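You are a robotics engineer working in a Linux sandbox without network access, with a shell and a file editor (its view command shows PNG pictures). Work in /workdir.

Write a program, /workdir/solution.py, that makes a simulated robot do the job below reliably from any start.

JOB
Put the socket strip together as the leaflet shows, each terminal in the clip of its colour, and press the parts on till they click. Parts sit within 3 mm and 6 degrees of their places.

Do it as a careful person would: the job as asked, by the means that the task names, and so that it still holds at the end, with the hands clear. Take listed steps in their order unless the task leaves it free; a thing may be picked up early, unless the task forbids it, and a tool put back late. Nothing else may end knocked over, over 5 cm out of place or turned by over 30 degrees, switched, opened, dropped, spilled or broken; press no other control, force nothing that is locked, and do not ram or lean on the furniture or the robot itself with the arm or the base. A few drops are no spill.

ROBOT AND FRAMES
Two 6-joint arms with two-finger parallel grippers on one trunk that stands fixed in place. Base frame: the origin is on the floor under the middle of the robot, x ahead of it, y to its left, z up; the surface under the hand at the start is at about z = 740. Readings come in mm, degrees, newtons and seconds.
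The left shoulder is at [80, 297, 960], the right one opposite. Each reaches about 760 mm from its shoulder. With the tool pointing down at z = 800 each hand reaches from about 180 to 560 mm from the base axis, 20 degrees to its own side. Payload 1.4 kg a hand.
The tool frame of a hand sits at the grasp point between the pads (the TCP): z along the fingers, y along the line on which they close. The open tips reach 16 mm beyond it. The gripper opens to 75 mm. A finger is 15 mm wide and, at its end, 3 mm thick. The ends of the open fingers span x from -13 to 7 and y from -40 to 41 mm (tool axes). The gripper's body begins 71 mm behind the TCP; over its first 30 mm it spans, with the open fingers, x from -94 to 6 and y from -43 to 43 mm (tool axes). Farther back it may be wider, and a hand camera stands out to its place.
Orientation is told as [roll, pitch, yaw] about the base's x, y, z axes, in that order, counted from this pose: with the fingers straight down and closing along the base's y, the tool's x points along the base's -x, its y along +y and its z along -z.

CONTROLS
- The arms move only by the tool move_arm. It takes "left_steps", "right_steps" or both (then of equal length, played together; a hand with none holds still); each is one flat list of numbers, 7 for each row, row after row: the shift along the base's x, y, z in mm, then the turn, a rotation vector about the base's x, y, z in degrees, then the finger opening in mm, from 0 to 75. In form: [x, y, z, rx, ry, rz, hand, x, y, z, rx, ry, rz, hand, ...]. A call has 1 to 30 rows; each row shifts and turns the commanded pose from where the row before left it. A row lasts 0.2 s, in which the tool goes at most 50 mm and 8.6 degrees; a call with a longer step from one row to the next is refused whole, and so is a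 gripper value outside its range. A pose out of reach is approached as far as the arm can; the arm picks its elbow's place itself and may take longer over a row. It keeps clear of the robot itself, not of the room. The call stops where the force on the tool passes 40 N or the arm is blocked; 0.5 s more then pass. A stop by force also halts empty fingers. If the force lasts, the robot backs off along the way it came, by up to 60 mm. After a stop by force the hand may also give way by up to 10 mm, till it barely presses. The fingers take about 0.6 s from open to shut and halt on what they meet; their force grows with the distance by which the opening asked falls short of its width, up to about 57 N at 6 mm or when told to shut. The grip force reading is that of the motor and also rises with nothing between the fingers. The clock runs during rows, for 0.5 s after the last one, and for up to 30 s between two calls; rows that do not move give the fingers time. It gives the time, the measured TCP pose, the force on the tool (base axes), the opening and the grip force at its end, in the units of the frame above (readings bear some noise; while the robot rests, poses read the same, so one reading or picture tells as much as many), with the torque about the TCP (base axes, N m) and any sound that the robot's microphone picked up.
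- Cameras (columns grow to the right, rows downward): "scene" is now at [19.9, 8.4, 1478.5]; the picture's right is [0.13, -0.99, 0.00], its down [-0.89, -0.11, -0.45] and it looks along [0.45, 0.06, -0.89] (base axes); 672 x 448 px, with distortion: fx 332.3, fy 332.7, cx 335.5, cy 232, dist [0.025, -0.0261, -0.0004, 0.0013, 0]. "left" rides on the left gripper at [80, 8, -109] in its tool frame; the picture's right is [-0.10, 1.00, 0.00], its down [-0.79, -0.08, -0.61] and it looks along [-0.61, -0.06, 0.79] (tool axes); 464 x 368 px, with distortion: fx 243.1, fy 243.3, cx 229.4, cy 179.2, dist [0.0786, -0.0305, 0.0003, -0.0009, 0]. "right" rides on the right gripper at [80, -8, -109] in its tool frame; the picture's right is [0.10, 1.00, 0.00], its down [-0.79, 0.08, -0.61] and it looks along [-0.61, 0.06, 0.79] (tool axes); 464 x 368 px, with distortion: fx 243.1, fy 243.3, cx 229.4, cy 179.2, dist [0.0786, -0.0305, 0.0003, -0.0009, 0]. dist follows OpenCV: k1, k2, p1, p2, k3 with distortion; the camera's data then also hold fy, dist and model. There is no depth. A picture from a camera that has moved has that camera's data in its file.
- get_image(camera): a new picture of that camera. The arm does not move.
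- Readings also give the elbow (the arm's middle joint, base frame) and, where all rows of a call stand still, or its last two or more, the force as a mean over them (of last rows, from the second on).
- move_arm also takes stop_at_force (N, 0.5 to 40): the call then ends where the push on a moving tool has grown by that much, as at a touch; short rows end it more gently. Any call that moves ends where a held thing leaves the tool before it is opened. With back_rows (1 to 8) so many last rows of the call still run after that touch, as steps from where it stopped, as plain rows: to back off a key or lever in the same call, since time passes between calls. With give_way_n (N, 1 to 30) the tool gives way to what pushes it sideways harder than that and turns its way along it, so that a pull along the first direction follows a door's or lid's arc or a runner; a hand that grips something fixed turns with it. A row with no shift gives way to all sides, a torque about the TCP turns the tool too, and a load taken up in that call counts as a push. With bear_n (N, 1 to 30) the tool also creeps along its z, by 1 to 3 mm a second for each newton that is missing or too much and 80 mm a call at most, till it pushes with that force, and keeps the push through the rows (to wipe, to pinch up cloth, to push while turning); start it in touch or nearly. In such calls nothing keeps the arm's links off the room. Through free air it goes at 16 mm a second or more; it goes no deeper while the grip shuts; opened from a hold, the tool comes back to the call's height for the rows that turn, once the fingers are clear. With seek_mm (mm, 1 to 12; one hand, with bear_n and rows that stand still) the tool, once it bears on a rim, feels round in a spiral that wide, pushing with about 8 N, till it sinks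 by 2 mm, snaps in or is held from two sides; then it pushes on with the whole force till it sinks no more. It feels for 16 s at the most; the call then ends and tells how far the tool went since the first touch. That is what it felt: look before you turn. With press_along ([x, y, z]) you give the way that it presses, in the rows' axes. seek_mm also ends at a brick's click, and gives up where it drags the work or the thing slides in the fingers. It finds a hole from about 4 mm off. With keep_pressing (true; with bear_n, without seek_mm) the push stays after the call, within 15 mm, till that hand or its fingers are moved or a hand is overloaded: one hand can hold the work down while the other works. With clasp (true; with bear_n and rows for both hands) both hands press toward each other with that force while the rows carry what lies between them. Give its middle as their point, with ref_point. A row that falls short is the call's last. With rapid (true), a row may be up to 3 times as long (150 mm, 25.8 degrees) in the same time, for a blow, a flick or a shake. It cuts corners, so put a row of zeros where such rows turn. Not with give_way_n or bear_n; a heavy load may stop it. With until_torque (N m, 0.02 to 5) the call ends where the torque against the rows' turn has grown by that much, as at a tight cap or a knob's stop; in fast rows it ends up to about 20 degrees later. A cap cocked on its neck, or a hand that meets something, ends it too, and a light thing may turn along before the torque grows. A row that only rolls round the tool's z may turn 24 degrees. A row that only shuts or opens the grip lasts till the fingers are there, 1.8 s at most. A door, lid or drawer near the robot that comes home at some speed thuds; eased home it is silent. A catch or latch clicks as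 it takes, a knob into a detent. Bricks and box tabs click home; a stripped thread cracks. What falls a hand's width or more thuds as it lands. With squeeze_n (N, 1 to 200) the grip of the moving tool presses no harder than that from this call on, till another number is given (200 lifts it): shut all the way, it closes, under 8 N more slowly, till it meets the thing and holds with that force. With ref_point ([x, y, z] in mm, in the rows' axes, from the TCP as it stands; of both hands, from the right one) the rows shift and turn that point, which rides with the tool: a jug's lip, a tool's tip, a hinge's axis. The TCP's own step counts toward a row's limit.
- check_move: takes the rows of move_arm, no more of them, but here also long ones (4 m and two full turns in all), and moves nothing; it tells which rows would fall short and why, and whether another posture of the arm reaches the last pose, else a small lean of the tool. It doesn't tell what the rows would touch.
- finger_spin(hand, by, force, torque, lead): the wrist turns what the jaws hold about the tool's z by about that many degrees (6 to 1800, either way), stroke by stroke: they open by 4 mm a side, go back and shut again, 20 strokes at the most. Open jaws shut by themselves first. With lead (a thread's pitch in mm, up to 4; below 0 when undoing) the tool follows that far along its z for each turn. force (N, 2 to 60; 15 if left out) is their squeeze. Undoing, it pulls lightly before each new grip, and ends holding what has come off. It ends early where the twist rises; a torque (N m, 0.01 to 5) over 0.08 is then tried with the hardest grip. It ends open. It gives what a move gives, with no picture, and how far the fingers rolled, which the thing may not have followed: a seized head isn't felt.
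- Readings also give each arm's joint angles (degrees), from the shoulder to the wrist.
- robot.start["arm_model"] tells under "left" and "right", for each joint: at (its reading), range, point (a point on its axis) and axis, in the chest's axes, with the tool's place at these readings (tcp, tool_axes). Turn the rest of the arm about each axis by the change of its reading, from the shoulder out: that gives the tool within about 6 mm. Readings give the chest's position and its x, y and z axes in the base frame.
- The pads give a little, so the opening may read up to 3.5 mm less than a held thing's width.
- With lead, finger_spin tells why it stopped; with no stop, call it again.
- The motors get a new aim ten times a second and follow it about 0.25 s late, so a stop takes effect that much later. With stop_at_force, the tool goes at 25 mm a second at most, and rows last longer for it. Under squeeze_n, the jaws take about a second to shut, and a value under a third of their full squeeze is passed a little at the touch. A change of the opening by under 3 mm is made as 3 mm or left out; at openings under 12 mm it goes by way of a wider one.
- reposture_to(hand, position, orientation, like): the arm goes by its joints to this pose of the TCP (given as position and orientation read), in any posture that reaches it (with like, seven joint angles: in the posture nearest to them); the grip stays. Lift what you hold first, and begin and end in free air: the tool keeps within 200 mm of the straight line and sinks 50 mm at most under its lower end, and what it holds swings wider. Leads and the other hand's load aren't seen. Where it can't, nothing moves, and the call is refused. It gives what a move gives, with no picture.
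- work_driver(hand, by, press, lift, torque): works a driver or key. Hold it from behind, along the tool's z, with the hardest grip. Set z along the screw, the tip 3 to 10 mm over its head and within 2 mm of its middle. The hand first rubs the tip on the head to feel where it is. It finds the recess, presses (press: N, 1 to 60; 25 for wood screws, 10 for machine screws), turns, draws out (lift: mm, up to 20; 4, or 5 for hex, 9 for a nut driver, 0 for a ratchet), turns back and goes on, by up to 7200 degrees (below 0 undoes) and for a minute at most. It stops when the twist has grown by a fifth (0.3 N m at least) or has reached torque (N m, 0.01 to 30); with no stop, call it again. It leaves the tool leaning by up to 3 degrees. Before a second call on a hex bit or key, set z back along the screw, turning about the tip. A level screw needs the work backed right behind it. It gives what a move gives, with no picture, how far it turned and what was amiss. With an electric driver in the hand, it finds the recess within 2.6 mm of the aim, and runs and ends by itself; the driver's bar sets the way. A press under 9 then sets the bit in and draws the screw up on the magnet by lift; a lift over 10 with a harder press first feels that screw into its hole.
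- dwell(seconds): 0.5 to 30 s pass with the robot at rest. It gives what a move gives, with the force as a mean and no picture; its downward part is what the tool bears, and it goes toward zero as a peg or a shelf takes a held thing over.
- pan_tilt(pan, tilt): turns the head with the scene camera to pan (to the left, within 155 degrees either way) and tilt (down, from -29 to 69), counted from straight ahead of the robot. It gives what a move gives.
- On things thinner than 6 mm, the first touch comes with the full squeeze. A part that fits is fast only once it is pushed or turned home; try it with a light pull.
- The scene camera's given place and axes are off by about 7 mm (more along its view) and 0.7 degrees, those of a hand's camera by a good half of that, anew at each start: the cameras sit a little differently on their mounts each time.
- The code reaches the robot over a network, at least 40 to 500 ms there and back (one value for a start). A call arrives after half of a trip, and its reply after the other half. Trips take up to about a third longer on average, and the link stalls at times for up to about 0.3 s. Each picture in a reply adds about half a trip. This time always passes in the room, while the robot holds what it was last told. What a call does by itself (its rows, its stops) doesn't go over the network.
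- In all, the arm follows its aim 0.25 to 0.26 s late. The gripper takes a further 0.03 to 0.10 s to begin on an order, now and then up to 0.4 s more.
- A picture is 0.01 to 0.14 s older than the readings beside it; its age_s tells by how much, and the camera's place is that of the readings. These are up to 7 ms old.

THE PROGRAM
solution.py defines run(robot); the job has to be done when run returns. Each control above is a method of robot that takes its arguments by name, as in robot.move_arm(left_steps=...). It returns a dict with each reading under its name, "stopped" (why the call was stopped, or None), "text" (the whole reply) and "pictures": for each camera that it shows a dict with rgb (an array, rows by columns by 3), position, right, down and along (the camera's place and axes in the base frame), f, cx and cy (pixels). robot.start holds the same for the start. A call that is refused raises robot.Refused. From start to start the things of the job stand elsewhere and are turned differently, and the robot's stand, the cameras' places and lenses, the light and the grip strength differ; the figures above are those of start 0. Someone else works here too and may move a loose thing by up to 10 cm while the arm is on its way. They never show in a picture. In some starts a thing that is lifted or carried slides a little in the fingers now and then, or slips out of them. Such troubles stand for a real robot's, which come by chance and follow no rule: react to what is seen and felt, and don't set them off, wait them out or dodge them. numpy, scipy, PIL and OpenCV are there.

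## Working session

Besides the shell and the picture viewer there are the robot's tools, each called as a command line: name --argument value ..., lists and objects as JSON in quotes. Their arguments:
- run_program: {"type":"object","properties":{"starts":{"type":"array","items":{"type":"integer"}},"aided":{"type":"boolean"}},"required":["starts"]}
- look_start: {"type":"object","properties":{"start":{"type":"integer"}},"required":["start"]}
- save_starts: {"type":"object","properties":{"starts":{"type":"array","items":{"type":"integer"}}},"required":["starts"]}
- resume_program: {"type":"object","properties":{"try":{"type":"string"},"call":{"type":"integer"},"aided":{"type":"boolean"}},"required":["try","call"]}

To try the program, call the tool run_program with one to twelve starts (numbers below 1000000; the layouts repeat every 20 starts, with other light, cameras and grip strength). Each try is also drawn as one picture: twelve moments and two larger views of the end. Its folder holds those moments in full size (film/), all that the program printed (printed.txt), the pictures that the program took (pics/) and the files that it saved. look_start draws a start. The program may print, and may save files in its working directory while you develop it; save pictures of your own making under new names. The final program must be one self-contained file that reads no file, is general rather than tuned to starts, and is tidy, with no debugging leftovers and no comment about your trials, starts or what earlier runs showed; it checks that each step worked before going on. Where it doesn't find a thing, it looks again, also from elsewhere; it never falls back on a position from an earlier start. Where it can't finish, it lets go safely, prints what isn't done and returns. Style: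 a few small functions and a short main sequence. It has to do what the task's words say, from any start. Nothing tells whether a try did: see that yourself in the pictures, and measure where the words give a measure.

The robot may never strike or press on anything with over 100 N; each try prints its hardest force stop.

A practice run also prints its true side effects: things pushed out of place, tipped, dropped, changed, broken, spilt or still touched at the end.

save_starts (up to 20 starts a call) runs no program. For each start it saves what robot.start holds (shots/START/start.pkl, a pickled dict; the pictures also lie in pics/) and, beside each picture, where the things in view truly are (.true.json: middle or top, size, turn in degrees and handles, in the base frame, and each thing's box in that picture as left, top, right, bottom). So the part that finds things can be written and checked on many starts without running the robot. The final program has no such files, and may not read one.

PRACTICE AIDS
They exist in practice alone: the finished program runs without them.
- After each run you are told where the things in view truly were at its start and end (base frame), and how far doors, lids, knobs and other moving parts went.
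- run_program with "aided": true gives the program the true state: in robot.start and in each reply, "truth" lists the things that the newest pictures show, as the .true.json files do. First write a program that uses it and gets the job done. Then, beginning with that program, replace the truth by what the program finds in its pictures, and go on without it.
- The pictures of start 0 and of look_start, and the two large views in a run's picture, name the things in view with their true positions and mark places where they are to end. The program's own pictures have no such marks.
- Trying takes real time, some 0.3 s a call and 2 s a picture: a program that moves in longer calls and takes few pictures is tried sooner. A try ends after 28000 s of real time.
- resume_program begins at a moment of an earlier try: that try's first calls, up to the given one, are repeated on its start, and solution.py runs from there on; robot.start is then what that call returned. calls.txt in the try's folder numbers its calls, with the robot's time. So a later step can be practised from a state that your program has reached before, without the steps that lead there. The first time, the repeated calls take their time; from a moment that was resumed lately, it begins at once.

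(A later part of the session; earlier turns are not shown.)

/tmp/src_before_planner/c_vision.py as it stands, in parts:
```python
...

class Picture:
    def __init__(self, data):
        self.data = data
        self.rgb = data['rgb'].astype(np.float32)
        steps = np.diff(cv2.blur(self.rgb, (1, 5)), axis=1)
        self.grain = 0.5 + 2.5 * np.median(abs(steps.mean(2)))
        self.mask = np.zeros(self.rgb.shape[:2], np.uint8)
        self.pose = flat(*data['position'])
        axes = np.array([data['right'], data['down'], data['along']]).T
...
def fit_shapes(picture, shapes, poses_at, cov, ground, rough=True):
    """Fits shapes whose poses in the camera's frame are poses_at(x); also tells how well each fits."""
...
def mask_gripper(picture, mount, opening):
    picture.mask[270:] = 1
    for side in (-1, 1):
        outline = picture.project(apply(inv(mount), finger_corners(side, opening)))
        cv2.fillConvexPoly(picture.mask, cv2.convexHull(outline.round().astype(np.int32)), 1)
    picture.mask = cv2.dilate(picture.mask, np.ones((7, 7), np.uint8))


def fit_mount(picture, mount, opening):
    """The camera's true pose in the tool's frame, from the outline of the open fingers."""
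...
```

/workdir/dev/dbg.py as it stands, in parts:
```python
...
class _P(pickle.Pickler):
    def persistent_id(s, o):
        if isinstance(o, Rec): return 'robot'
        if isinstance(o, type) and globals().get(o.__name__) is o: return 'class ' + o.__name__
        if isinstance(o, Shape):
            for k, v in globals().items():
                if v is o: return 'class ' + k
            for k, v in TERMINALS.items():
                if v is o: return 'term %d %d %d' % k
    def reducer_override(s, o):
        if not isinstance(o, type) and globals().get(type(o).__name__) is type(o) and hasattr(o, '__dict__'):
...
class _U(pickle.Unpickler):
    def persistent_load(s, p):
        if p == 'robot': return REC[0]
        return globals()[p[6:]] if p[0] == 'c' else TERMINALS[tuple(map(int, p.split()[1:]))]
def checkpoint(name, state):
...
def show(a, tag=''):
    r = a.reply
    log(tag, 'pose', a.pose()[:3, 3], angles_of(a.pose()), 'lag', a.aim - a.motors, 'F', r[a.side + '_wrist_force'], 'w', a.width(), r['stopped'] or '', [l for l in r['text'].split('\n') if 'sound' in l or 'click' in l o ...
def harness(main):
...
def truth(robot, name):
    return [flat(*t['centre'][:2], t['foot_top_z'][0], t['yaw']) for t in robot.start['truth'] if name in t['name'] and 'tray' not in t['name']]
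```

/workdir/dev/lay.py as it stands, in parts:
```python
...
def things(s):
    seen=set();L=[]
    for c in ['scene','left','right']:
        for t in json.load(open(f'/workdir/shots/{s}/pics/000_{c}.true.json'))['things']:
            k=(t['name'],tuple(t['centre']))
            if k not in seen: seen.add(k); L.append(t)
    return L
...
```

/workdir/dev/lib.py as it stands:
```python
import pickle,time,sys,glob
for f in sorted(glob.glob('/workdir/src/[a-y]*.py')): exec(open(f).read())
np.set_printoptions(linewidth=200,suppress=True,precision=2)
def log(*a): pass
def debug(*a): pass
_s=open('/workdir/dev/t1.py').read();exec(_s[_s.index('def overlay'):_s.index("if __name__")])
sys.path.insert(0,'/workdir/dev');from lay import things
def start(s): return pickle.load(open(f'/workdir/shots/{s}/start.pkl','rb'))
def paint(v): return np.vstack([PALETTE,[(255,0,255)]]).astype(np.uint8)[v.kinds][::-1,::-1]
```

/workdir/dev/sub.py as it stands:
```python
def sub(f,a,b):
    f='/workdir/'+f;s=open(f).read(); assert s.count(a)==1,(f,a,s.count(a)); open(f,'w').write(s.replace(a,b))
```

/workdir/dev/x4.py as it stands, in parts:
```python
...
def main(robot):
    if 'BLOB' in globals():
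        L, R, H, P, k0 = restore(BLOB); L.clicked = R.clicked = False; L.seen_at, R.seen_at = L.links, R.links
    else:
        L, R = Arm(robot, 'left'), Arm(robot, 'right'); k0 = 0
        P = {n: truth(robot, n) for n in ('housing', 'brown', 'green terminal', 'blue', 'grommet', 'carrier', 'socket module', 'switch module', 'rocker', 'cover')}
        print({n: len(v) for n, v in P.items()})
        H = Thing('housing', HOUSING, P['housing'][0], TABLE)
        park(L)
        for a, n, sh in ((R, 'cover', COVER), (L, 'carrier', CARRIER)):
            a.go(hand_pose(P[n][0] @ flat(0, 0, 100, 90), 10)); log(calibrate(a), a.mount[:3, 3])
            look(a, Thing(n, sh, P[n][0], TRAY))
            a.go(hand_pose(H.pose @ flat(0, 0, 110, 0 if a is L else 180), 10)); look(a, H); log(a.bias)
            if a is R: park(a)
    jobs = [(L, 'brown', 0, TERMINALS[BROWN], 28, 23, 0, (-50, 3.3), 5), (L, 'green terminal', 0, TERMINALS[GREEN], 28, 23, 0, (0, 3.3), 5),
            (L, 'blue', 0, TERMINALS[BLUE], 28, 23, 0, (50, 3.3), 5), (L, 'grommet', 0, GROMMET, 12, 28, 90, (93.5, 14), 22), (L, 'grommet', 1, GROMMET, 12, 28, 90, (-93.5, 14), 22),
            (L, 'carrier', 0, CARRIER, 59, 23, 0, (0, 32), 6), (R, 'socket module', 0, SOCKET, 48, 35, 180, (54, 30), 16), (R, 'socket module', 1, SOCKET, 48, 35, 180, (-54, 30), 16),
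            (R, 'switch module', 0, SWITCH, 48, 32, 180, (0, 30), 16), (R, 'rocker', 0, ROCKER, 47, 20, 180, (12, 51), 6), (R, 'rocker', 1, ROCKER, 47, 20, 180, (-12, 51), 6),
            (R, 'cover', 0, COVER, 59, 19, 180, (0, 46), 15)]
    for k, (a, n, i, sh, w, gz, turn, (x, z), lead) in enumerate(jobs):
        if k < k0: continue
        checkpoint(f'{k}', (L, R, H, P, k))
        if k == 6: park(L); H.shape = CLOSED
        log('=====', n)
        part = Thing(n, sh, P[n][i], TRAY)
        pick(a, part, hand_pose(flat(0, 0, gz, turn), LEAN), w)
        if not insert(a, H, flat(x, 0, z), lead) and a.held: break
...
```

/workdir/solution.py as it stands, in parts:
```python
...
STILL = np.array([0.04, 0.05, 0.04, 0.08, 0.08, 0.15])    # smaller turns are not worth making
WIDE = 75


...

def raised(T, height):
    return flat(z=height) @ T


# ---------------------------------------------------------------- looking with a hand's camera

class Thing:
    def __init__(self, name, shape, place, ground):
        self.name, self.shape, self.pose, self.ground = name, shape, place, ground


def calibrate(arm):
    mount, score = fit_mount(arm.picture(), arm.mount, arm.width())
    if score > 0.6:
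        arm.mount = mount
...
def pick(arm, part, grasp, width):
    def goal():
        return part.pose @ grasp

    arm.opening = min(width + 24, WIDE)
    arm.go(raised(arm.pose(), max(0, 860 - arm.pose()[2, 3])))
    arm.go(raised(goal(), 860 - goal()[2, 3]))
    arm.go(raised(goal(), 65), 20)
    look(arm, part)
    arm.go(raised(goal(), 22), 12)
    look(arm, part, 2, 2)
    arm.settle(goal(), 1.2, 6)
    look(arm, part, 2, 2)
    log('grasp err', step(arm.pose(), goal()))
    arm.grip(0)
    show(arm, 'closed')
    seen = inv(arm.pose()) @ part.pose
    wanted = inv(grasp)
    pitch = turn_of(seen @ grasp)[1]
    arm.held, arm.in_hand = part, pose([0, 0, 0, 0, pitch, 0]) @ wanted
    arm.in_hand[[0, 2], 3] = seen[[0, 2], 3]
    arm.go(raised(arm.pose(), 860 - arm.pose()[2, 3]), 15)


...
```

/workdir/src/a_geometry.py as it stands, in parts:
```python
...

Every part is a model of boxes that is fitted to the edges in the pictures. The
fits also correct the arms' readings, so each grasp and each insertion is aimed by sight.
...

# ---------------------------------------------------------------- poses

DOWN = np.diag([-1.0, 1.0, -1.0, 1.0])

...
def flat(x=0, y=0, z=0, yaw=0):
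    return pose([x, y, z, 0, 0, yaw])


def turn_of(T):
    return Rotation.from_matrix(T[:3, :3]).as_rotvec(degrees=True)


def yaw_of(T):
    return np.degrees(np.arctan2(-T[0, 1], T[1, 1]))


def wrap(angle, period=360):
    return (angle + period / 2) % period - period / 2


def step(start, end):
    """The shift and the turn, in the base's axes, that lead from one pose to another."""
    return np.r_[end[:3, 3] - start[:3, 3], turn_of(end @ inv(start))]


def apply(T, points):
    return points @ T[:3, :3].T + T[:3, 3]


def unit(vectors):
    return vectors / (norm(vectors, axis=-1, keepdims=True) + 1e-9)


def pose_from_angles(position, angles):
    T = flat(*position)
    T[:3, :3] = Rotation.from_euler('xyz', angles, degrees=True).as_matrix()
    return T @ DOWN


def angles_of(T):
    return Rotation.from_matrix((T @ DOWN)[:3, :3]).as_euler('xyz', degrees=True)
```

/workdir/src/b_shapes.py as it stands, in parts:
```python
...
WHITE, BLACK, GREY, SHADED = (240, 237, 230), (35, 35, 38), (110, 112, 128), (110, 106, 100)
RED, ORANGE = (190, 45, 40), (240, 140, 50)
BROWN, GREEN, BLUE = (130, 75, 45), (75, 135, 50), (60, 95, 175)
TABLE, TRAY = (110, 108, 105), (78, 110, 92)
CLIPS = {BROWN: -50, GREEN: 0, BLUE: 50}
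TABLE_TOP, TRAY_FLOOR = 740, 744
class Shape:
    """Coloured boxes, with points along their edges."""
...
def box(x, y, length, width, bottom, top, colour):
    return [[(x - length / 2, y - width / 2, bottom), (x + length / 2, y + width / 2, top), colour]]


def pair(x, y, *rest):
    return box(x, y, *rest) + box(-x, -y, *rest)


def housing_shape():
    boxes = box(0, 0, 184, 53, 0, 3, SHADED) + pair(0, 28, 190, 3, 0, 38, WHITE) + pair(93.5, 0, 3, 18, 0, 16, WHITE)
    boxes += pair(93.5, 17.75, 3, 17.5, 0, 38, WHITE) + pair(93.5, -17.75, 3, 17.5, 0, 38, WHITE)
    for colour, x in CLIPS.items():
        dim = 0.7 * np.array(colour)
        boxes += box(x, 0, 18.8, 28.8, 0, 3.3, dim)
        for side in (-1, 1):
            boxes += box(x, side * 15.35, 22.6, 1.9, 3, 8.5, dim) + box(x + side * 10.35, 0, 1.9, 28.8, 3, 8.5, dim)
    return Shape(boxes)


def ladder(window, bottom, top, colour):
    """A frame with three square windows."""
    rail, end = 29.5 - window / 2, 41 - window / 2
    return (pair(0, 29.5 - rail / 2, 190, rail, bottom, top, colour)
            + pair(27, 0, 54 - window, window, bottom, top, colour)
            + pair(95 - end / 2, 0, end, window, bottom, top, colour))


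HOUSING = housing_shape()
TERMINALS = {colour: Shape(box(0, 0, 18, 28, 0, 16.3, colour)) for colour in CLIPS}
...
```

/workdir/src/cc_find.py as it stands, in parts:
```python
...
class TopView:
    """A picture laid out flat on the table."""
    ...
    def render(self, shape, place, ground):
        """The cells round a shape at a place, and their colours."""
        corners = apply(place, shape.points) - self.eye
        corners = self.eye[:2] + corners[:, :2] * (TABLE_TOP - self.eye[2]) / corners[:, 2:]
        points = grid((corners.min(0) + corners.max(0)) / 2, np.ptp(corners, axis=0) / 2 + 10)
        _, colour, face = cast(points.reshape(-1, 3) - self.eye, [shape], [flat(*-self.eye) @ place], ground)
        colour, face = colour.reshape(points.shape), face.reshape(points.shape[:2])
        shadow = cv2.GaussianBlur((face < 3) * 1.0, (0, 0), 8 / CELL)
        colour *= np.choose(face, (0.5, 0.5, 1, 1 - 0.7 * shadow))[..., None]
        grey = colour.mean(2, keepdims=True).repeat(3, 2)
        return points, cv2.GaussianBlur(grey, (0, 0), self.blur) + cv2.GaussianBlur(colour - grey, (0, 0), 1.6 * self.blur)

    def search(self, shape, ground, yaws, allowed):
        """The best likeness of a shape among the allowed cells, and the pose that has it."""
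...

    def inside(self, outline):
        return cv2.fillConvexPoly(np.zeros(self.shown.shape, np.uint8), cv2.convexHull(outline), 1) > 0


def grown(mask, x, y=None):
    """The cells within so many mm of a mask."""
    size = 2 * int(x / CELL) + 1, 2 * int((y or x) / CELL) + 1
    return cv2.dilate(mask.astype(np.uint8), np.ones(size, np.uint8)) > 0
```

```bash
cd /workdir && python - <<'E'
exec(open('dev/sub.py').read())
sub('src/a_geometry.py',"DOWN = np.diag","DOWN = np.diag")
sub('src/a_geometry.py',"# ---------------------------------------------------------------- poses\n",'''
class Mishap(Exception):
    """A step did not work; the robot looks again and starts that step anew."""


# ---------------------------------------------------------------- poses
''')
s=open('src/b_shapes.py').read()
s=s[:s.index("HOUSING = housing")]+'''class Kind:
    """A kind of thing: its shape, how it is held and where it goes."""

    def __init__(self, name, boxes, hold, seats=(), height=0, lead_in=0, turn=0, bar=0, clicks=True):
        self.name, self.shape, self.clicks = name, Shape(boxes), clicks
        self.hold, self.turn, self.bar = hold, turn, bar    # the pads' height, their turn, a frame's crossbar
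        self.seats = [flat(x, 0, height) for x in seats]
        self.lead_in = lead_in                              # how far above its seat it lands when it misses


HOUSING = Kind('housing', housing_boxes(), 28)
TERMINALS = [Kind(name + ' terminal', box(0, 0, 18, 28, 0, 16.3, colour), 13.5, [CLIPS[colour]], 4, 4.5)
             for name, colour in (('brown', BROWN), ('green', GREEN), ('blue', BLUE))]
GROMMET = Kind('grommet', box(0, 0, 4, 17.2, 3, 24, BLACK) + pair(4, 0, 4, 26, 1.8, 24, BLACK),
               18, [-93.5, 93.5], 14, 22, turn=90, clicks=False)
CARRIER = Kind('carrier', ladder(44, 6, 14, GREY) + pair(0, 24.6, 168, 3, 0, 6, GREY), 13.5, [0], 32, 6, bar=10)
SOCKET = Kind('socket', box(0, 0, 43.2, 43.2, 0, 16, BLACK) + box(0, 0, 48, 48, 16, 30, WHITE), 25, [-54, 54], 30, 16)
SWITCH = Kind('switch', box(0, 0, 43.2, 43.2, 0, 16, BLACK) + box(0, 0, 48, 48, 16, 21, BLACK)
              + pair(12, 0, 8, 20, 21, 27, ORANGE), 23, [0], 30, 16)
ROCKER = Kind('rocker', box(0, 0, 23, 47, 0, 12, RED), 10, [-12, 12], 51, 6)
COVER = Kind('cover', ladder(49, 0, 12, WHITE), 10, [0], 46, 14, bar=5)
LEAFLET = TERMINALS + [GROMMET, CARRIER, SOCKET, SWITCH, ROCKER, COVER]

# The housing as it looks once the carrier shades its inside.
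CLOSED = Shape(box(0, 0, 190, 59, 0, 38, WHITE) + pair(93.5, 0, 12, 26, 14, 38, BLACK)
               + ladder(44, 38, 46, GREY) + box(0, 0, 153, 45, 38, 45.5, BLACK))


class Thing:
    def __init__(self, kind, place=None):
        self.kind, self.shape, self.pose = kind, kind.shape, place

    def ground(self):
        return TRAY if self.pose[2, 3] > TABLE_TOP + 2 else TABLE

    def add(self, kind, seat):
        boxes = kind.shape.boxes.copy()
        boxes[:, :2] += seat[:3, 3]
        self.shape = CLOSED if kind is CARRIER else Shape(np.vstack([self.shape.boxes, boxes]))


'''
s=s.replace("def housing_shape","def housing_boxes").replace("    return Shape(boxes)\n","    return boxes\n")
open('src/b_shapes.py','w').write(s)
sub('src/cc_find.py',"""    def inside(self""","""    def under(self, thing, margin):
        return (abs(apply(inv(thing.pose), self.points)[..., :2]) < thing.shape.size[:2] / 2 + margin).all(2)

    def inside(self""")
sub('src/cc_find.py',"        return points, cv2.GaussianBlur(grey, (0, 0), self.blur) + cv2.GaussianBlur(colour - grey, (0, 0), 1.6 * self.blur)","""        hue = cv2.GaussianBlur(colour - grey, (0, 0), 1.6 * self.blur)
        return points, cv2.GaussianBlur(grey, (0, 0), self.blur) + hue""")
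open('src/cc_find.py','a').write("\n\n")
E
cat > src/d_arm.py <<'E'
# ---------------------------------------------------------------- the arms

JOINTS = [0, 1, 3, 4, 5, 6]
STIFFNESS = np.radians([80, 80, 80, 10, 10, 10])          # N m per degree
FRICTION = np.array([0.3, 1.2, 0.65, 0.5, 0.58, 0.5])     # how far a joint trails its aim
BACKLASH = np.array([0.19, 0, 0, 0.05, 0.1, 0.05])        # how far a link trails its motor
STILL = np.array([0.04, 0.05, 0.04, 0.08, 0.08, 0.15])    # smaller turns are not worth making
STRAIGHT = 14                                             # the elbow's reading when the arm is stretched
WIDE = 75


class Arm:
    """An arm that is aimed in true poses: it allows for friction, backlash and its readings' errors."""

    def __init__(self, robot, side):
        self.robot, self.side, self.reply = robot, side, robot.start
        model, chest = robot.start['arm_model'][side], np.array(robot.start['chest position'])
        self.axes = unit(np.array(model['axis'])[JOINTS])
        self.pivots = np.array(model['point'])[JOINTS] + chest
        self.zero, self.limits = np.array(model['at'])[JOINTS], np.array(model['range'])[JOINTS]
        self.tool = self.pose_read()
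        self.mount = inv(self.tool) @ Picture(robot.start['pictures'][side]).pose
        self.motors = self.links = self.aim = self.seen_at = self.zero
        self.origin, self.bias, self.bias_cov = np.eye(4), np.zeros(6), np.diag([1, 2.5, 2.5, 3, 2, 2.0]) ** 2
        self.sag, self.friction, self.way = np.zeros(6), FRICTION.copy(), np.zeros(6)
        self.opening, self.held, self.in_hand = WIDE, None, None
        self.calibrated = self.parked = self.clicked = False

    def pose_read(self):
        return pose_from_angles(self.reply[self.side + '_position'], self.reply[self.side + '_orientation'])

    def width(self):
        return self.reply[self.side + '_gripper_width']

    def forward(self, joints):
        """The tool's pose, and its shift and turn per degree of each joint."""
        T, axes, pivots = np.eye(4), [], []
        for axis, pivot, angle in zip(self.axes, self.pivots, joints - self.zero):
            axes.append(T[:3, :3] @ axis)
            pivots.append(apply(T, pivot))
            turn = pose([0, 0, 0, *(axis * angle)])
            turn[:3, 3] = pivot - apply(turn, pivot)
            T = T @ turn
        T = T @ self.tool
        return T, np.hstack([np.radians(np.cross(axes, T[:3, 3] - pivots)), axes]).T

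    def pose(self, correction=0):
        return self.origin @ self.forward(self.links + self.bias + correction)[0]

    def heading(self, place):
        return np.degrees(np.arctan2(*(place[:2] - self.pivots[0, :2])[::-1]))

    def solve(self, goal, margin=0):
        """The joint angles for a true pose, or None where it is out of reach."""
        goal = inv(self.origin) @ goal
        outward = self.heading(goal[:3, 3])
        joints = np.array([outward, 30, 70, 75, 90, wrap(angles_of(goal)[2] - outward)])
        joints[[0, 5]] *= np.sign(self.axes[[0, 5], 2])
        for _ in range(14):
            T, slopes = self.forward(joints)
            error = step(T, goal)
            if norm(error) < 0.005:
                joints = joints - self.bias
                inside = (joints > self.limits[:, 0] + margin) & (joints < self.limits[:, 1] - margin)
                return joints if inside.all() and joints[2] > STRAIGHT + 8 else None
            move = np.linalg.solve(slopes, error)
            joints = joints + move / max(1, abs(move).max() / 25)
        return None

    def send(self, aims, rest=2):
        """Leads the commanded joint angles through the aims and takes the new readings."""
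        rows, poses = [], [self.forward(aim)[0] for aim in [self.aim] + aims]
        for row in map(step, poses, poses[1:]):
            count = int(max(norm(row[:3]) / 49, norm(row[3:]) / 8.5)) + 1
            rows += [row / count] * count
        rows += [np.zeros(6)] * rest
        self.aim, self.parked, width = aims[-1] if aims else self.aim, False, self.width()
        for first in range(0, len(rows), 30):
            numbers = [float(number) for row in rows[first:first + 30] for number in (*row, self.opening)]
            self.reply = self.robot.move_arm(**{self.side + '_steps': numbers})
            self.clicked |= 'snap' in str(self.reply.get('heard'))
            log('!!', self.reply.get('heard'), self.reply['stopped']) if self.reply.get('heard') or self.reply['stopped'] else 0
            if self.reply['stopped']:
                break
        coarse = np.array(self.reply[self.side + '_joint angles'])[JOINTS]
        T, slopes = self.forward(coarse)
        self.motors = coarse + np.clip(np.linalg.solve(slopes, step(T, self.pose_read())), -0.3, 0.3)
        self.links = np.clip(self.links, self.motors - BACKLASH, self.motors + BACKLASH)
        if self.reply['stopped']:
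            self.aim = self.motors
        if self.held and self.width() < width - 3:
            self.held = None
            raise Mishap('it slipped out of the fingers')

    def follow(self, poses, free=True):
        """Moves the tool through true poses, first taking up each joint's friction where it turns round."""
        links, way, aims = self.links, self.way, [self.aim]
        for target in map(self.solve, poses):
            if target is None:
                raise Mishap('it is out of reach')
            moves = abs(target - links) > STILL
            way = np.where(moves, np.sign(target - links), way)
            lead = self.sag + way * (self.friction + BACKLASH)
            if len(aims) == 1 and (way != self.way).any():
                aims.append(np.where(moves, links + lead, aims[-1]))
            aims.append(np.where(moves, target + lead, aims[-1]))
            links = np.where(moves, target, links)
        self.way = way
        self.send(aims[1:])
        if free and self.reply['stopped']:
            raise Mishap('the arm was stopped on its way')
        error = (self.aim - self.motors - self.sag - way * self.friction) * (aims[-1] != aims[0]) * free
        self.sag = self.sag + 0.25 * error
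        self.friction = self.friction + 0.08 * error * way

    def go(self, goal, pace=35, free=True):
        """Moves straight to the goal, at so many mm a row; the wrist turns the way that its range allows."""
        ends = np.array([np.r_[T[:3, 3], angles_of(T)] for T in (self.pose(), goal)])
        for end in ends:
            end[5] = self.heading(end) + wrap(end[5] - self.heading(end))
        way = ends[1] - ends[0]
        count = int(max(norm(way[:3]) / pace, norm(way[3:]) / 7.5)) + 1
        self.follow([pose_from_angles(at[:3], at[3:]) for at in np.linspace(*ends, count + 1)[1:]], free)

    def travel(self, goal):
        """Rises, crosses over at the goal's height and arrives there."""
        if goal[2, 3] > self.pose()[2, 3] + 5:
            self.go(at_height(self.pose(), min(goal[2, 3], TRAVEL)), 15)
        self.go(goal)

    def park(self):
        """Leaves the bench to the other arm and to the scene camera."""
        if not self.parked:
            self.travel(hand_pose(flat(240, 470 * np.sign(self.pivots[0, 1]), 950), 0))
            self.parked = True

    def bear(self, force):
        """Bears straight down on what the tool touches, with about so many newtons."""
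        lead = -force * np.degrees(self.forward(self.links + self.bias)[1][2]) / 1000 / STIFFNESS
        self.way = np.sign(lead) * (abs(lead) > 1)
        self.send(list(np.linspace(self.aim, self.motors + self.sag + lead + self.way * self.friction, 4)[1:]))

    def grip(self, opening):
        self.opening = min(opening, WIDE)
        self.send([], rest=5)

    def picture(self):
        return Picture(self.robot.get_image(camera=self.side)['pictures'][self.side])


E
python - <<'E'
exec(open('/workdir/dev/sub.py').read())
sub('src/a_geometry.py',"def turn_of(T):",'''def raised(T, height):
    return flat(z=height) @ T


def at_height(T, height):
    return raised(T, height - T[2, 3])


def hand_pose(place, lean):
    """The tool at a place, its fingers leaning forward along the place's x."""
    return place @ pose([0, 0, 0, 0, -lean, 0]) @ DOWN


def turn_of(T):''')
sub('src/d_arm.py',"WIDE = 75\n","WIDE, TRAVEL = 75, 845                                    # the widest opening; a height clear of all parts\n")
E
cat > src/e_look.py <<'E'
# ---------------------------------------------------------------- looking with a hand's camera

def hand_picture(arm):
    picture = arm.picture()
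    mask_gripper(picture, arm.mount, arm.width())
    return picture


def look(arm, thing, shift, turn, slide=0.2, seated=None, picture=None):
    """Corrects the poses of the arm, of a thing and of the held part from a picture.

    Shift, turn and slide say how unsure they are. Tells how well the thing fits the picture,
    and how well the held part does, or else a part that is seated on the thing.
    """
    picture = picture or hand_picture(arm)
    shapes, spread = [thing.shape], [shift, shift, turn]
    if arm.held or seated:
        shapes.append((arm.held or seated).shape)
        spread += [slide, 0.3, slide, 0.3, slide, 0.3]

    def poses_at(x):
        place = inv(arm.pose(x[:6]) @ arm.mount) @ thing.pose @ flat(x[6], x[7], 0, x[8])
        if arm.held:
            return [place, inv(arm.mount) @ pose(x[9:]) @ arm.in_hand]
        return [place, place @ seated.pose @ pose(x[9:])] if seated else [place]

    cov = np.diag([0] * 6 + spread) ** 2.0
    cov[:6, :6] = arm.bias_cov + np.diag(0.08 + 0.01 * abs(arm.links - arm.seen_at)) ** 2
    x, cov, found, expected = fit_shapes(picture, shapes, poses_at, cov, thing.ground())
    scores = found / (expected + 3)
    debug(picture, shapes, poses_at(x), thing.ground(), thing.kind.name, x, scores, expected)
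    if scores[0] > FITS:
        arm.bias, arm.bias_cov, arm.seen_at = arm.bias + x[:6], cov[:6, :6], arm.links
        thing.pose = thing.pose @ flat(x[6], x[7], 0, x[8])
    if arm.held and scores[1] > FITS:
        arm.in_hand = pose(x[9:]) @ arm.in_hand
    return scores


def watch(arm, thing, shift, turn):
    """Looks at a thing, and makes sure that it is still there."""
    if look(arm, thing, shift, turn)[0] <= FITS:
        raise Mishap(f'the {thing.kind.name} is not where it was')


def sight(arm, thing):
    """Finds a part below the hand, where its place is known only roughly."""
    picture, yaw = hand_picture(arm), yaw_of(thing.pose)
    view = TopView(picture, arm.pose() @ arm.mount, thing.pose[:2, 3], np.full(2, thing.shape.size.max() / 2 + 70))
    if not thing.kind.bar and thing.kind is not HOUSING:
        yaws = yaw + np.arange(-40, 41, 10) if thing.kind is SOCKET else yaw + np.arange(-90, 90, 10)
        likeness, place = view.search(thing.shape, thing.ground(), yaws, view.under(thing, 25))
        log('   sight', likeness, step(thing.pose, place) if likeness else '')
        thing.pose = place if likeness > 0.4 else thing.pose
    if look(arm, thing, 6, 5, picture=picture)[0] <= FITS:
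        raise Mishap(f'the {thing.kind.name} is not where it was')


def calibrate(arm, things):
    """Learns the errors of the arm's readings and of its camera's place from views of the long things."""
    offsets, arm.origin, arm.opening = [], np.eye(4), WIDE
    for thing in things:
        copy, seen = Thing(thing.kind, thing.pose), False
        copy.shape = thing.shape
        for crosswise in (True, False):
            views = [at_height(copy.pose @ grasp, TRAVEL + 20) for grasp, _ in grasps(thing.kind, crosswise)]
            view = next((view for view in views if stretch(arm, view) < np.inf), None)
            if view is None:
                continue
            arm.travel(view)
            picture = arm.picture()
            mount, score = fit_mount(picture, arm.mount, arm.width())
            log('mount', score, mount[:3, 3])
            arm.mount = mount if score > FITS else arm.mount
            mask_gripper(picture, arm.mount, arm.width())
            seen |= look(arm, copy, *((3, 1) if seen else (12, 4)), picture=picture)[0] > FITS
        offsets += [thing.pose[:2, 3] - copy.pose[:2, 3]] * int(seen)
    if not offsets:
        raise Mishap(f'the {arm.side} hand sees nothing that it knows')
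    arm.origin, arm.calibrated = flat(*np.mean(offsets, 0)), True
    log('calibrated', arm.side, arm.bias, offsets)


E
cat > src/f_work.py <<'E'
# ---------------------------------------------------------------- taking, putting and inserting

# Where a part is aimed, ahead of and beside its seat, each time it lands on the rim.
NUDGES = [(0, 0), (0, 0), (0, 0), (1, 0), (-1, 0), (0, 0.8), (0, -0.8), (0, 0), (2, 0), (-2, 0), (1, 1), (-1, -1)]


def grasps(kind, crosswise=False):
    """The tool's poses in a thing's frame, each with the width between the pads.

    A crosswise grasp serves only to move the thing; it takes a frame by a crossbar.
    """
    turn = kind.turn + 90 * crosswise
    bars = (-27, 27) if crosswise and kind.bar else (0,)
    width = kind.bar if crosswise and kind.bar else kind.shape.size[1 - turn // 90 % 2]
    for lean, x, half in itertools.product((15, 25, 35) if crosswise else (15, 20, 25), bars, (0, 180)):
        yield hand_pose(flat(x, 0, kind.hold, turn + half), lean) @ flat(z=-10), width


def stretch(arm, goal):
    """How awkward it is for the arm to work at a pose; infinite where it is too far."""
    joints = arm.solve(at_height(goal, max(goal[2, 3], TRAVEL)), margin=7)
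    if joints is None or joints[2] < STRAIGHT + 27:
        return np.inf
    return (max(0, STRAIGHT + 55 - joints[2]) + abs(angles_of(goal)[1])) / 10


def carry(arm, place, clearance):
    """Carries the held thing to above a place, its underside so high over the table."""
    arm.travel(at_height(place, TABLE_TOP + clearance) @ inv(arm.in_hand))


def pick(arm, thing, grasp, width):
    arm.opening = min(width + 24, WIDE)
    arm.travel(at_height(thing.pose @ grasp, TRAVEL))
    sight(arm, thing)
    arm.go(raised(thing.pose @ grasp, 24), 12)
    watch(arm, thing, 2, 2)
    for _ in range(3):
        arm.go(thing.pose @ grasp, 6, free=False)
        watch(arm, thing, 1.5, 1.5)
        log('grasp err', step(arm.pose(), thing.pose @ grasp))
        if norm(step(arm.pose(), thing.pose @ grasp)[:3]) < 1.3:
            break
    arm.grip(0)
    log('closed', arm.width(), width)
    if not width - 4 < arm.width() < width + 2:
        arm.grip(width + 24)
        raise Mishap('the grasp missed')
    seen = inv(arm.pose()) @ thing.pose
    arm.held, arm.in_hand = thing, pose([0, 0, 0, 0, turn_of(seen @ grasp)[1], 0]) @ inv(grasp)
    arm.in_hand[[0, 2], 3] = seen[[0, 2], 3]


def release(arm):
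    arm.held = None
    arm.grip(arm.width() + 11)
    arm.go(raised(arm.pose(), 25), 8, free=False)


def put(arm, place, clearance):
    """Sets the held thing down."""
    carry(arm, place, clearance)
    arm.go(raised(place, 12) @ inv(arm.in_hand), 12, free=False)
    arm.go(raised(place, -2) @ inv(arm.in_hand), 3, free=False)
    arm.held.pose = place
    release(arm)


def miss(arm, strip, seat):
    """How far the held part is from its seat, in the strip's axes."""
    return step(seat, inv(strip.pose) @ arm.pose() @ arm.in_hand)


def land(arm, strip, seat, nudge):
    """Lowers the held part onto its seat's mouth, and tells whether it went in."""
    lead_in = arm.held.kind.lead_in
    tool = seat @ inv(arm.in_hand)
    ahead = unit(tool[:2, 0])
    shift = ahead * nudge[0] + ahead[::-1] * [-1, 1] * nudge[1]
    arm.follow([strip.pose @ flat(*shift, lead_in + z) @ tool for z in (10, 6, 2, -2, -4.5)], free=False)
    watch(arm, strip, 1.5, 0.7)
    error = miss(arm, strip, seat)
    log('LAND', arm.held.kind.name, nudge, error, arm.reply[arm.side + '_wrist_force'])
    if error[2] < lead_in - 2:
        return True
    if abs(error[:2] @ tool[:2, 1]) < 1.2 and error[2] < lead_in + 2.8:
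        ray = apply(arm.in_hand, arm.held.shape.size * [0, 0, 0.5]) - arm.mount[:3, 3]
        arm.in_hand = flat(*ray * (lead_in - error[2]) / (tool[2, :3] @ ray)) @ arm.in_hand
    return False


def press(arm, strip, seat):
    """Pushes the held part down, harder and harder, and tells whether it went home."""
    kind, start = arm.held.kind, arm.pose()
    arm.follow([raised(start, -z) for z in np.arange(3, max(miss(arm, strip, seat)[2], 1) + 3, 3)], free=False)
    log('DOWN', miss(arm, strip, seat), arm.reply[arm.side + '_wrist_force'])
    for force in (10, 15, 20, 25, 29) if kind.clicks else (10, 15):
        if not arm.clicked:
            arm.bear(force)
            log('BEAR', force, miss(arm, strip, seat), arm.reply[arm.side + '_wrist_force'], arm.clicked)
    arm.bear(0)
    look(arm, strip, 2, 1, 0.5)
    log('HOME', miss(arm, strip, seat))
    return arm.clicked or not kind.clicks and miss(arm, strip, seat)[2] < 3


def insert(arm, strip, seat, clearance):
    def hover():
        return strip.pose @ raised(seat, kind.lead_in + 14) @ inv(arm.in_hand)

    kind, arm.clicked = arm.held.kind, False
    carry(arm, strip.pose @ seat, clearance)
    if look(arm, strip, 8, 4, 0.7)[0] <= FITS:
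        raise Mishap('the housing is not where it was')
    for nudge in NUDGES:
        arm.go(hover(), 8, free=False)
        watch(arm, strip, 2, 1)
        if land(arm, strip, seat, nudge) and press(arm, strip, seat):
            break
        arm.go(raised(arm.pose(), max(kind.lead_in + 4 - miss(arm, strip, seat)[2], 4)), 5, free=False)
    else:
        raise Mishap('it does not go in')
    release(arm)
    arm.go(at_height(arm.pose(), max(TRAVEL, arm.pose()[2, 3])), 15)
    seated = look(arm, strip, 3, 1.5, 0.5, seated=Thing(kind, flat(*seat[:3, 3])))[1]
    log('SEATED', seated)
    if not arm.clicked and seated <= FITS:
        raise Mishap('it did not stay in its place')


E
cat > src/g_main.py <<'E'
# ---------------------------------------------------------------- the job

class Bench:
    """What the robot knows of the bench, and which arm does what."""

    def __init__(self, robot):
        self.robot, self.arms = robot, [Arm(robot, side) for side in ('left', 'right')]
        self.strip = Thing(HOUSING)
        self.loose = [Thing(kind) for kind in LEAFLET for _ in kind.seats]
        self.view = self.trays = self.gap = None

    def survey(self, pan):
        """Finds the trays, the housing and the loose parts with the scene camera."""
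        for arm in self.arms:
            arm.park()
        self.robot.pan_tilt(pan=pan, tilt=60)
        picture = Picture(self.robot.get_image(camera='scene')['pictures']['scene'])
        view = self.view = TopView(picture, picture.pose, (450, 60), (300, 700))
        trays = view.trays()
        if len(trays) < 2:
            raise Mishap('the trays are not in sight')
        self.trays = trays[0] | trays[1]
        self.gap = view.inside(cv2.findNonZero(self.trays.astype(np.uint8))) & ~self.trays
        zones = [(trays[0], TRAY), (trays[1], TRAY), (grown(self.gap | self.trays, 40) & ~self.trays, TABLE)]
        open_cells = view.shown.copy()
        for thing in [self.strip] + self.loose[::-1]:
            yaws = range(-180, 180 if thing is self.strip else 0, 6 if thing.shape.size[0] > 100 else 15)
            finds = [view.search(thing.shape, ground, yaws, zone & open_cells)
                     for zone, ground in zones[2 * (thing is self.strip):]]
            likeness, place = max(finds, key=lambda find: find[0])
            thing.pose = place if likeness > 0.45 else None
            log('survey', thing.kind.name, likeness, place[:3, 3], yaw_of(place))
            if thing.pose is not None:
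                open_cells &= ~view.under(thing, 12)
        if self.strip.pose is None:
            raise Mishap('the housing is not in sight')

    def found(self, kind=None):
        return [part for part in self.loose if part.pose is not None and kind in (None, part.kind)]

    def clearance(self):
        return max(self.strip.shape.size[2], 38) + 22

    def use(self, arm):
        for other in self.arms:
            if other is not arm:
                other.park()
        if not arm.calibrated:
            calibrate(arm, [part for part in self.found() if part.kind.bar] + [self.strip])

    def spots(self, thing):
        """Flat, free places for a thing whose length lies along the base's y."""
        blocked = ~(self.trays | self.gap) | grown(self.trays, 6) & grown(~self.trays, 10)
        for other in self.found() + [self.strip]:
            blocked |= self.view.under(other, 4) & (other is not thing)
        free = ~grown(blocked, thing.shape.size[1] / 2 + 22, thing.shape.size[0] / 2 + 12)
        free &= ~self.trays | (thing is not self.strip)
        points = np.where(self.trays[..., None], self.view.points + [0, 0, TRAY_FLOOR - TABLE_TOP], self.view.points)
        return [flat(*point, -90) for point in points[::3, ::3][free[::3, ::3]]]

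    def plan(self, kind, start, ends, crosswise=(False,)):
        """The easiest way for one arm to take a thing from its place to one of the ends, or None."""
        plans = []
        for arm, across in itertools.product(self.arms, crosswise):
            for grasp, width in grasps(kind, across):
                taking = stretch(arm, start @ grasp) + across
                if taking < np.inf and width < WIDE - 8:
                    plans += [(taking + stretch(arm, end @ grasp) + abs(turn_of(end @ inv(start))[2]) // 120 * 3,
                               arm, grasp, width, end) for end in ends]
        return min((plan for plan in plans if plan[0] < np.inf), key=lambda plan: plan[0], default=None)

    def insertion(self, kind, start, seat):
        return self.plan(kind, start, [self.strip.pose @ seat @ flat(yaw=half) for half in (0, 180)])

    def move(self, thing, spots, suits):
        """Moves a thing to the first of the spots that suits and is in reach, and tells whether it did."""
        for spot in spots[:40:2]:
            halves = (0,) if thing is self.strip else (0, 180)
            plan = suits(spot) and self.plan(thing.kind, thing.pose, [spot @ flat(yaw=h) for h in halves], (False, True))
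            if plan:
                _, arm, grasp, width, end = plan
                log('=== move', thing.kind.name, arm.side, plan[0], thing.pose[:2, 3], end[:2, 3], angles_of(thing.pose @ grasp))
                self.use(arm)
                pick(arm, thing, grasp, width)
                put(arm, end, self.clearance())
                return True
        return False

    def farthest(self, place, arms):
        return max(norm(place[:2, 3] - arm.pivots[0, :2]) for arm in arms)

    def reached(self, place, arm):
        """The kinds of parts that an arm can put on a housing at this place."""
        return [kind for kind in LEAFLET if all(
            any(stretch(arm, place @ seat @ grasp) < np.inf for grasp, _ in grasps(kind)) for seat in kind.seats)]

    def bring_housing(self):
        """Moves the housing nearer where that lets the arms put on the parts of their own trays."""
        def served(place):
            left, right = (self.reached(place, arm) for arm in self.arms)
            return (set(left + right) == set(LEAFLET)) + (GROMMET in left) + (SOCKET in right)

        now = served(self.strip.pose)
        half = flat(yaw=180 * (yaw_of(self.strip.pose) > 0))
        spots = sorted((spot @ half for spot in self.spots(self.strip)), key=lambda s: self.farthest(s, self.arms))
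        log('served', now, served(spots[0]) if spots else None)
        if now < 3:
            self.move(self.strip, spots[:4], lambda spot: served(spot) > now)

    def relay(self, part, seat):
        """Moves a part to where the arm that reaches its seat can take it."""
        arms = [min(self.arms, key=lambda arm: self.farthest(place, [arm])) for place in (part.pose, self.strip.pose @ seat)]
        spots = sorted(self.spots(part), key=lambda spot: max(self.farthest(spot, arms), 380)
                       + 0.1 * norm(step(spot, part.pose)[:2]))
        if not self.move(part, spots, lambda spot: self.insertion(part.kind, spot, seat)):
            raise Mishap('no arm can bring it to its place')

    def fit(self, kind, seat):
        """Puts a part of a kind on its seat."""
        def plans():
            return [(plan, part) for part in self.found(kind) if (plan := self.insertion(kind, part.pose, seat))]

        if not self.found(kind):
            raise Mishap('it is not in sight')
        if not plans():
            self.relay(min(self.found(kind), key=lambda part: norm(step(part.pose, self.strip.pose)[:2])), seat)
        (cost, arm, grasp, width, end), part = min(plans(), key=lambda item: item[0][0])
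        log('=== fit', kind.name, arm.side, cost, angles_of(part.pose @ grasp), angles_of(end @ grasp))
        seat = inv(self.strip.pose) @ end
        self.use(arm)
        pick(arm, part, grasp, width)
        insert(arm, self.strip, seat, self.clearance())
        self.loose.remove(part)
        self.strip.add(kind, seat)

    def let_go(self):
        """Puts back what a hand still holds."""
        for arm in self.arms:
            if arm.held:
                put(arm, arm.held.pose, self.clearance())

    def attempt(self, name, action, *arguments):
        """Does a step, and after a mishap looks at the bench anew and does it again."""
        for count, pan in enumerate((5, 5, 5, 20, -10, 5)):
            try:
                if count or self.view is None:
                    self.let_go()
                    self.survey(pan)
                action(*arguments)
                return True
            except (Mishap, self.robot.Refused) as mishap:
                print(f'{name}: {mishap}')
                log('MISHAP', name, mishap)
        return False


def run(robot):
    bench = Bench(robot)
    steps = [('housing', bench.bring_housing)]
    steps += [(kind.name, bench.fit, kind, seat) for kind in LEAFLET for seat in kind.seats]
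    while steps and bench.attempt(*steps[0]):
        steps.pop(0)
    bench.attempt('hands', bench.let_go)
    for arm in bench.arms:
        arm.park()
    print('not done: ' + ', '.join(name for name, *_ in steps) if steps else 'the socket strip is together')
E
python - <<'E'
exec(open('/workdir/dev/sub.py').read())
sub('src/c_vision.py',"class Picture:","FITS = 0.55    # the share of a shape's edges that a picture has to show\n\n\nclass Picture:")
s=open('/workdir/dev/dbg.py').read().replace('FITS','SHOTS')
s=s.replace("""            for k, v in TERMINALS.items():
                if v is o: return 'term %d %d %d' % k
""","""            for i, v in enumerate([HOUSING] + LEAFLET):
                if v.shape is o: return 'shape %d' % i
        if isinstance(o, Kind): return 'kind %d' % ([HOUSING] + LEAFLET).index(o)
""").replace("""        return globals()[p[6:]] if p[0] == 'c' else TERMINALS[tuple(map(int, p.split()[1:]))]""","""        if p[0] == 'c': return globals()[p[6:]]
        k = ([HOUSING] + LEAFLET)[int(p.split()[1])]
        return k if p[0] == 'k' else k.shape""")
open('/workdir/dev/dbg.py','w').write(s)
E
cat > dev/plan.py <<'E'
# dry run of the planner on the true layouts
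exec(open('/workdir/dev/lib.py').read())
NAMES={'brown terminal':'brown','green terminal':'green terminal','blue terminal':'blue','socket':'socket module','switch':'switch module'}
OUT=[]
def log(*a):
    if a[0]=='=== move': OUT.append(f'MOVE {a[1][:5]} {a[2][0]} {a[4].astype(int)}>{a[5].astype(int)} {a[6][1]:.0f}')
    if a[0]=='=== fit': OUT.append(f'{a[1][:3]}:{a[2][0]}{-a[4][1]:.0f}/{a[3]:.0f}'+('F' if abs(wrap(a[4][2]-a[5][2]))>120 else ''))
    if a[0]=='served': OUT.append(str(a[1:]))
def pick(arm,thing,grasp,width): arm.held=thing
def put(arm,place,c): arm.held.pose=place;arm.held=None
def insert(arm,*a): arm.held=None
Bench.use=lambda s,a:None
class Rb: pass
for s in map(int,sys.argv[1:]):
    rb=Rb();rb.start=start(s);b=Bench(rb);TH=things(s);OUT.clear();t0=time.time()
    g=lambda n:[flat(*t['centre'][:2],t['foot_top_z'][0],t['yaw']) for t in TH if n in t['name'] and ('tray' in n)==('tray' in t['name'])]
    b.strip.pose=g('housing')[0]
    for k in LEAFLET:
        for part,T in zip([p for p in b.loose if p.kind is k],g(NAMES.get(k.name,k.name))): part.pose=T
    p=Picture(rb.start['pictures']['scene']);v=b.view=TopView(p,p.pose,(450,60),(300,700))
    tr=[(abs(apply(inv(T),v.points)[...,:2])<[130,150]).all(2) for T in g('terminal tray')+g('module tray')]
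    b.trays=tr[0]|tr[1];b.gap=v.inside(cv2.findNonZero(b.trays.astype(np.uint8)))&~b.trays
    try:
        b.bring_housing()
        for k in LEAFLET:
            for seat in k.seats: b.fit(k,seat)
    except Mishap as m: OUT.append('FAIL '+k.name+' '+str(m))
    print(s,*OUT,f'{time.time()-t0:.0f}s',flush=True)
E
(timeout 550 python dev/plan.py 0 1 2 3 4 5 6 7 8 9 > /tmp/p1 2>&1 &  timeout 550 python dev/plan.py 10 11 12 13 14 15 16 17 18 19 > /tmp/p2 2>&1; wait); cat /tmp/p1 /tmp/p2
```

```text
0 (2, 3) MOVE housi l [400 121]>[285  87] -15 bro:l15/3 gre:l15/6F blu:l15/3 gro:l15/3 gro:l15/3 car:l15/3 soc:r15/4 soc:r15/3 swi:r15/3 roc:r15/3 roc:r15/3 cov:r15/3 13s
1 (2, 2) bro:l15/3 gre:l15/6F blu:l15/3 gro:l15/3 gro:l15/3 car:l15/5 soc:l15/3 MOVE socke r [ 432 -184]>[330  65] -15 soc:l15/3 swi:l25/7 roc:l15/3 roc:l25/6 MOVE cover r [517 -94]>[ 375 -100] -15 cov:l20/5 14s
2 (0, 3) MOVE housi l [464  19]>[375  -2] -15 bro:l15/3 gre:l15/6F blu:l15/3 gro:l15/3 gro:l15/5 car:l15/7F soc:r15/3 soc:r15/3 swi:r15/3 roc:r15/3 roc:r15/3 cov:r15/5 10s
3 (0, 3) MOVE housi l [503  50]>[390  20] -20 bro:l15/3 gre:l15/3 blu:l15/3 gro:l15/3 gro:l15/4 MOVE carri l [585 331]>[435 327] -25 car:l15/3 soc:r15/4 soc:r15/3 swi:r15/3 roc:r15/3 roc:r15/3 cov:r15/5 11s
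4 (2, 2) bro:l15/3 gre:l15/6F blu:l15/6F gro:l15/3 gro:l15/4 MOVE carri l [549 477]>[405 455] -15 car:l15/6F soc:l25/6 MOVE socke r [ 455 -212]>[367  42] -15 soc:l15/3 MOVE switc r [ 455 -132]>[367  42] -15 swi:l15/3 roc:l15/4 MOVE rocke r [ 375 -172]>[367  27] -15 roc:l15/3 MOVE cover r [ 550 -133]>[ 390 -122] -15 cov:l25/6 15s
5 (2, 3) MOVE housi l [431  -7]>[330  -2] -15 bro:l15/3 gre:l15/3 blu:l15/3 gro:l15/3 gro:l15/3 car:l15/3 soc:r15/3 soc:r15/6F swi:r15/3 roc:r15/3 roc:r15/6F cov:r15/3 9s
6 (2, 3) MOVE housi r [475 -51]>[397  -2] -15 bro:l15/3 gre:l15/3 blu:l15/4 gro:l15/3 gro:l20/6 MOVE carri l [578 239]>[487  -2] -25 car:r20/6 soc:r15/4 soc:r15/6F swi:r15/3 roc:r15/3 roc:r15/3 cov:r15/9F 10s
7 (2, 3) MOVE housi l [437  85]>[292  27] -15 bro:l15/3 gre:l15/6F blu:l15/3 gro:l15/3 gro:l15/3 car:l15/3 soc:r15/3 soc:r15/3 swi:r15/3 roc:r15/3 roc:r15/3 cov:r15/3 9s
8 (2, 3) MOVE housi l [462  78]>[375  42] -15 bro:l15/3 gre:l15/6F blu:l15/3 gro:l15/3 gro:l15/3 car:l15/8F soc:r20/5 soc:r15/3 swi:r15/3 roc:r15/3 roc:r15/3 cov:r15/5 9s
9 (2, 3) MOVE housi l [441 126]>[270 102] -15 bro:l15/3 gre:l15/6F blu:l15/6F gro:l15/3 gro:l15/3 car:l15/3 soc:l15/3 soc:r15/3 swi:r15/3 roc:l15/3 roc:r15/3 cov:r15/3 7s
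10 (2, 3) MOVE housi l [432 169]>[307 110] -15 bro:l15/3 gre:l15/6F blu:l15/6F gro:l15/3 gro:l15/3 car:l15/3 soc:l15/4 soc:r15/3 swi:r15/3 roc:l15/3 roc:r15/3 cov:r15/3 13s
Traceback (most recent call last):
  File "/workdir/dev/plan.py", line 22, in <module>
    b.trays=tr[0]|tr[1];b.gap=v.inside(cv2.findNonZero(b.trays.astype(np.uint8)))&~b.trays
                  ~~^^^
IndexError: list index out of range
```

```bash
cd /workdir && python - <<'E'
exec(open('dev/lib.py').read())
print([(s,t['name']) for s in range(20) for t in things(s) if 'tray' in t['name'] and t['name'] not in('green terminal tray','green module tray','white parts tray')])
E
sed -i "s/    b.trays=tr\[0\]|tr\[1\]/    tr=tr if len(tr)==2 else v.trays();b.trays=tr[0]|tr[1]/" dev/plan.py; (timeout 550 python dev/plan.py 11 12 13 14 15 > /tmp/p1 2>&1 &  timeout 550 python dev/plan.py 16 17 18 19 > /tmp/p2 2>&1; wait); cat /tmp/p1 /tmp/p2
```

```text
[]
11 (2, 2) bro:l15/4 gre:l15/5 blu:l15/5 gro:l15/3 gro:l20/5 MOVE carri l [611 456]>[472 440] -35 car:l15/5 MOVE socke r [540 -28]>[472 -17] -25 soc:l20/7 MOVE socke r [ 543 -187]>[472 -17] -15 soc:l25/8 MOVE switc r [ 542 -107]>[472 -17] -25 swi:l20/7 roc:l25/9 MOVE rocke r [ 463 -149]>[465 -10] -15 roc:l20/7 FAIL cover no arm can bring it to its place 20s
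12 (2, 2) bro:l15/3 gre:l15/3 blu:l15/3 gro:l15/3 gro:l15/3 car:l20/6 soc:l25/10F soc:r25/8 MOVE switc r [ 461 -107]>[465 -32] -15 swi:l20/6 roc:l15/4 roc:l25/7 MOVE cover r [ 555 -124]>[412 -92] -15 cov:l25/6 15s
13 (2, 3) MOVE housi l [366 173]>[315  95] -15 bro:l15/6F gre:l15/6F blu:l15/6F gro:l15/3 gro:l15/3 car:l15/6F soc:l15/4 soc:r15/3 swi:r15/3 roc:r15/3 roc:r15/3 cov:r15/3 8s
14 (3, 3) bro:l15/3 gre:l15/6F blu:l15/3 gro:l15/3 gro:l15/3 car:l15/3 soc:r20/5 soc:r15/3 swi:r15/3 roc:r15/3 roc:r15/3 cov:r15/3 5s
15 (1, 3) MOVE housi l [472  41]>[382  12] -15 bro:l15/3 gre:l15/3 blu:l15/3 gro:l15/3 gro:l15/4 car:l15/8F soc:r15/4 soc:r15/3 swi:r15/3 roc:r15/3 roc:r15/3 cov:r15/5 7s
16 (3, 3) bro:l15/3 gre:l15/3 blu:l15/3 gro:l15/3 gro:l15/3 car:l15/3 soc:r25/5 soc:r15/3 swi:r15/3 roc:r15/3 roc:r15/3 cov:r15/3 10s
17 (3, 3) bro:l15/3 gre:l15/6F blu:l15/6F gro:l15/3 gro:l15/5 car:l15/3 soc:r20/7 soc:r15/3 swi:r15/5 roc:r15/5 roc:r15/4 cov:r15/5 10s
18 (2, 3) MOVE housi l [493 108]>[390  87] -15 bro:l15/3 gre:l15/6F blu:l15/3 gro:l15/3 gro:l15/3 MOVE carri l [575 429]>[420 417] -25 car:l15/3 soc:r25/7 soc:r15/3 swi:r20/5 roc:r20/5 roc:r15/4 cov:r25/7 11s
19 (2, 3) MOVE housi l [436 167]>[322 117] -15 bro:l15/6F gre:l15/6F blu:l15/6F gro:l15/3 gro:l15/3 car:l15/6F soc:l15/5 soc:r15/3 swi:r15/4 roc:l15/3 roc:r15/3 cov:r15/4 9s
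```

```bash
cd /workdir && cat >> dev/plan.py <<'E'
if s==11:
    c=b.found(COVER)[0];S=b.spots(c);P=np.array([T[:2,3] for T in S]);print(len(S),b.strip.pose[:2,3],[t for t in TH if 'tray' in t['name']])
    im=v.rgb.astype(np.uint8).copy();im[b.trays&~grown(~b.trays,3)^b.trays]=(255,255,0)
    for T in S:
        i=np.unravel_index(norm(v.points[...,:2]-T[:2,3],axis=2).argmin(),v.shown.shape);im[i]=(0,255,0) if b.insertion(COVER,T,COVER.seats[0]) else (255,0,0)
    cv2.imwrite('/workdir/pics/m0.png',cv2.resize(im[::-1,::-1,::-1],None,fx=2,fy=2,interpolation=0))
E
python dev/plan.py 11 | tail -1 | cut -c1-600
```

```text
119 [528. 155.] [{'name': 'green terminal tray', 'centre': [538.0, 438.0, 746.0], 'size': [260.0, 300.0, 13.0], 'yaw': -76.0, 'tilt': 0, 'foot_top_z': [740.0, 753.0], 'box': [202, 212, 306, 293]}]
```

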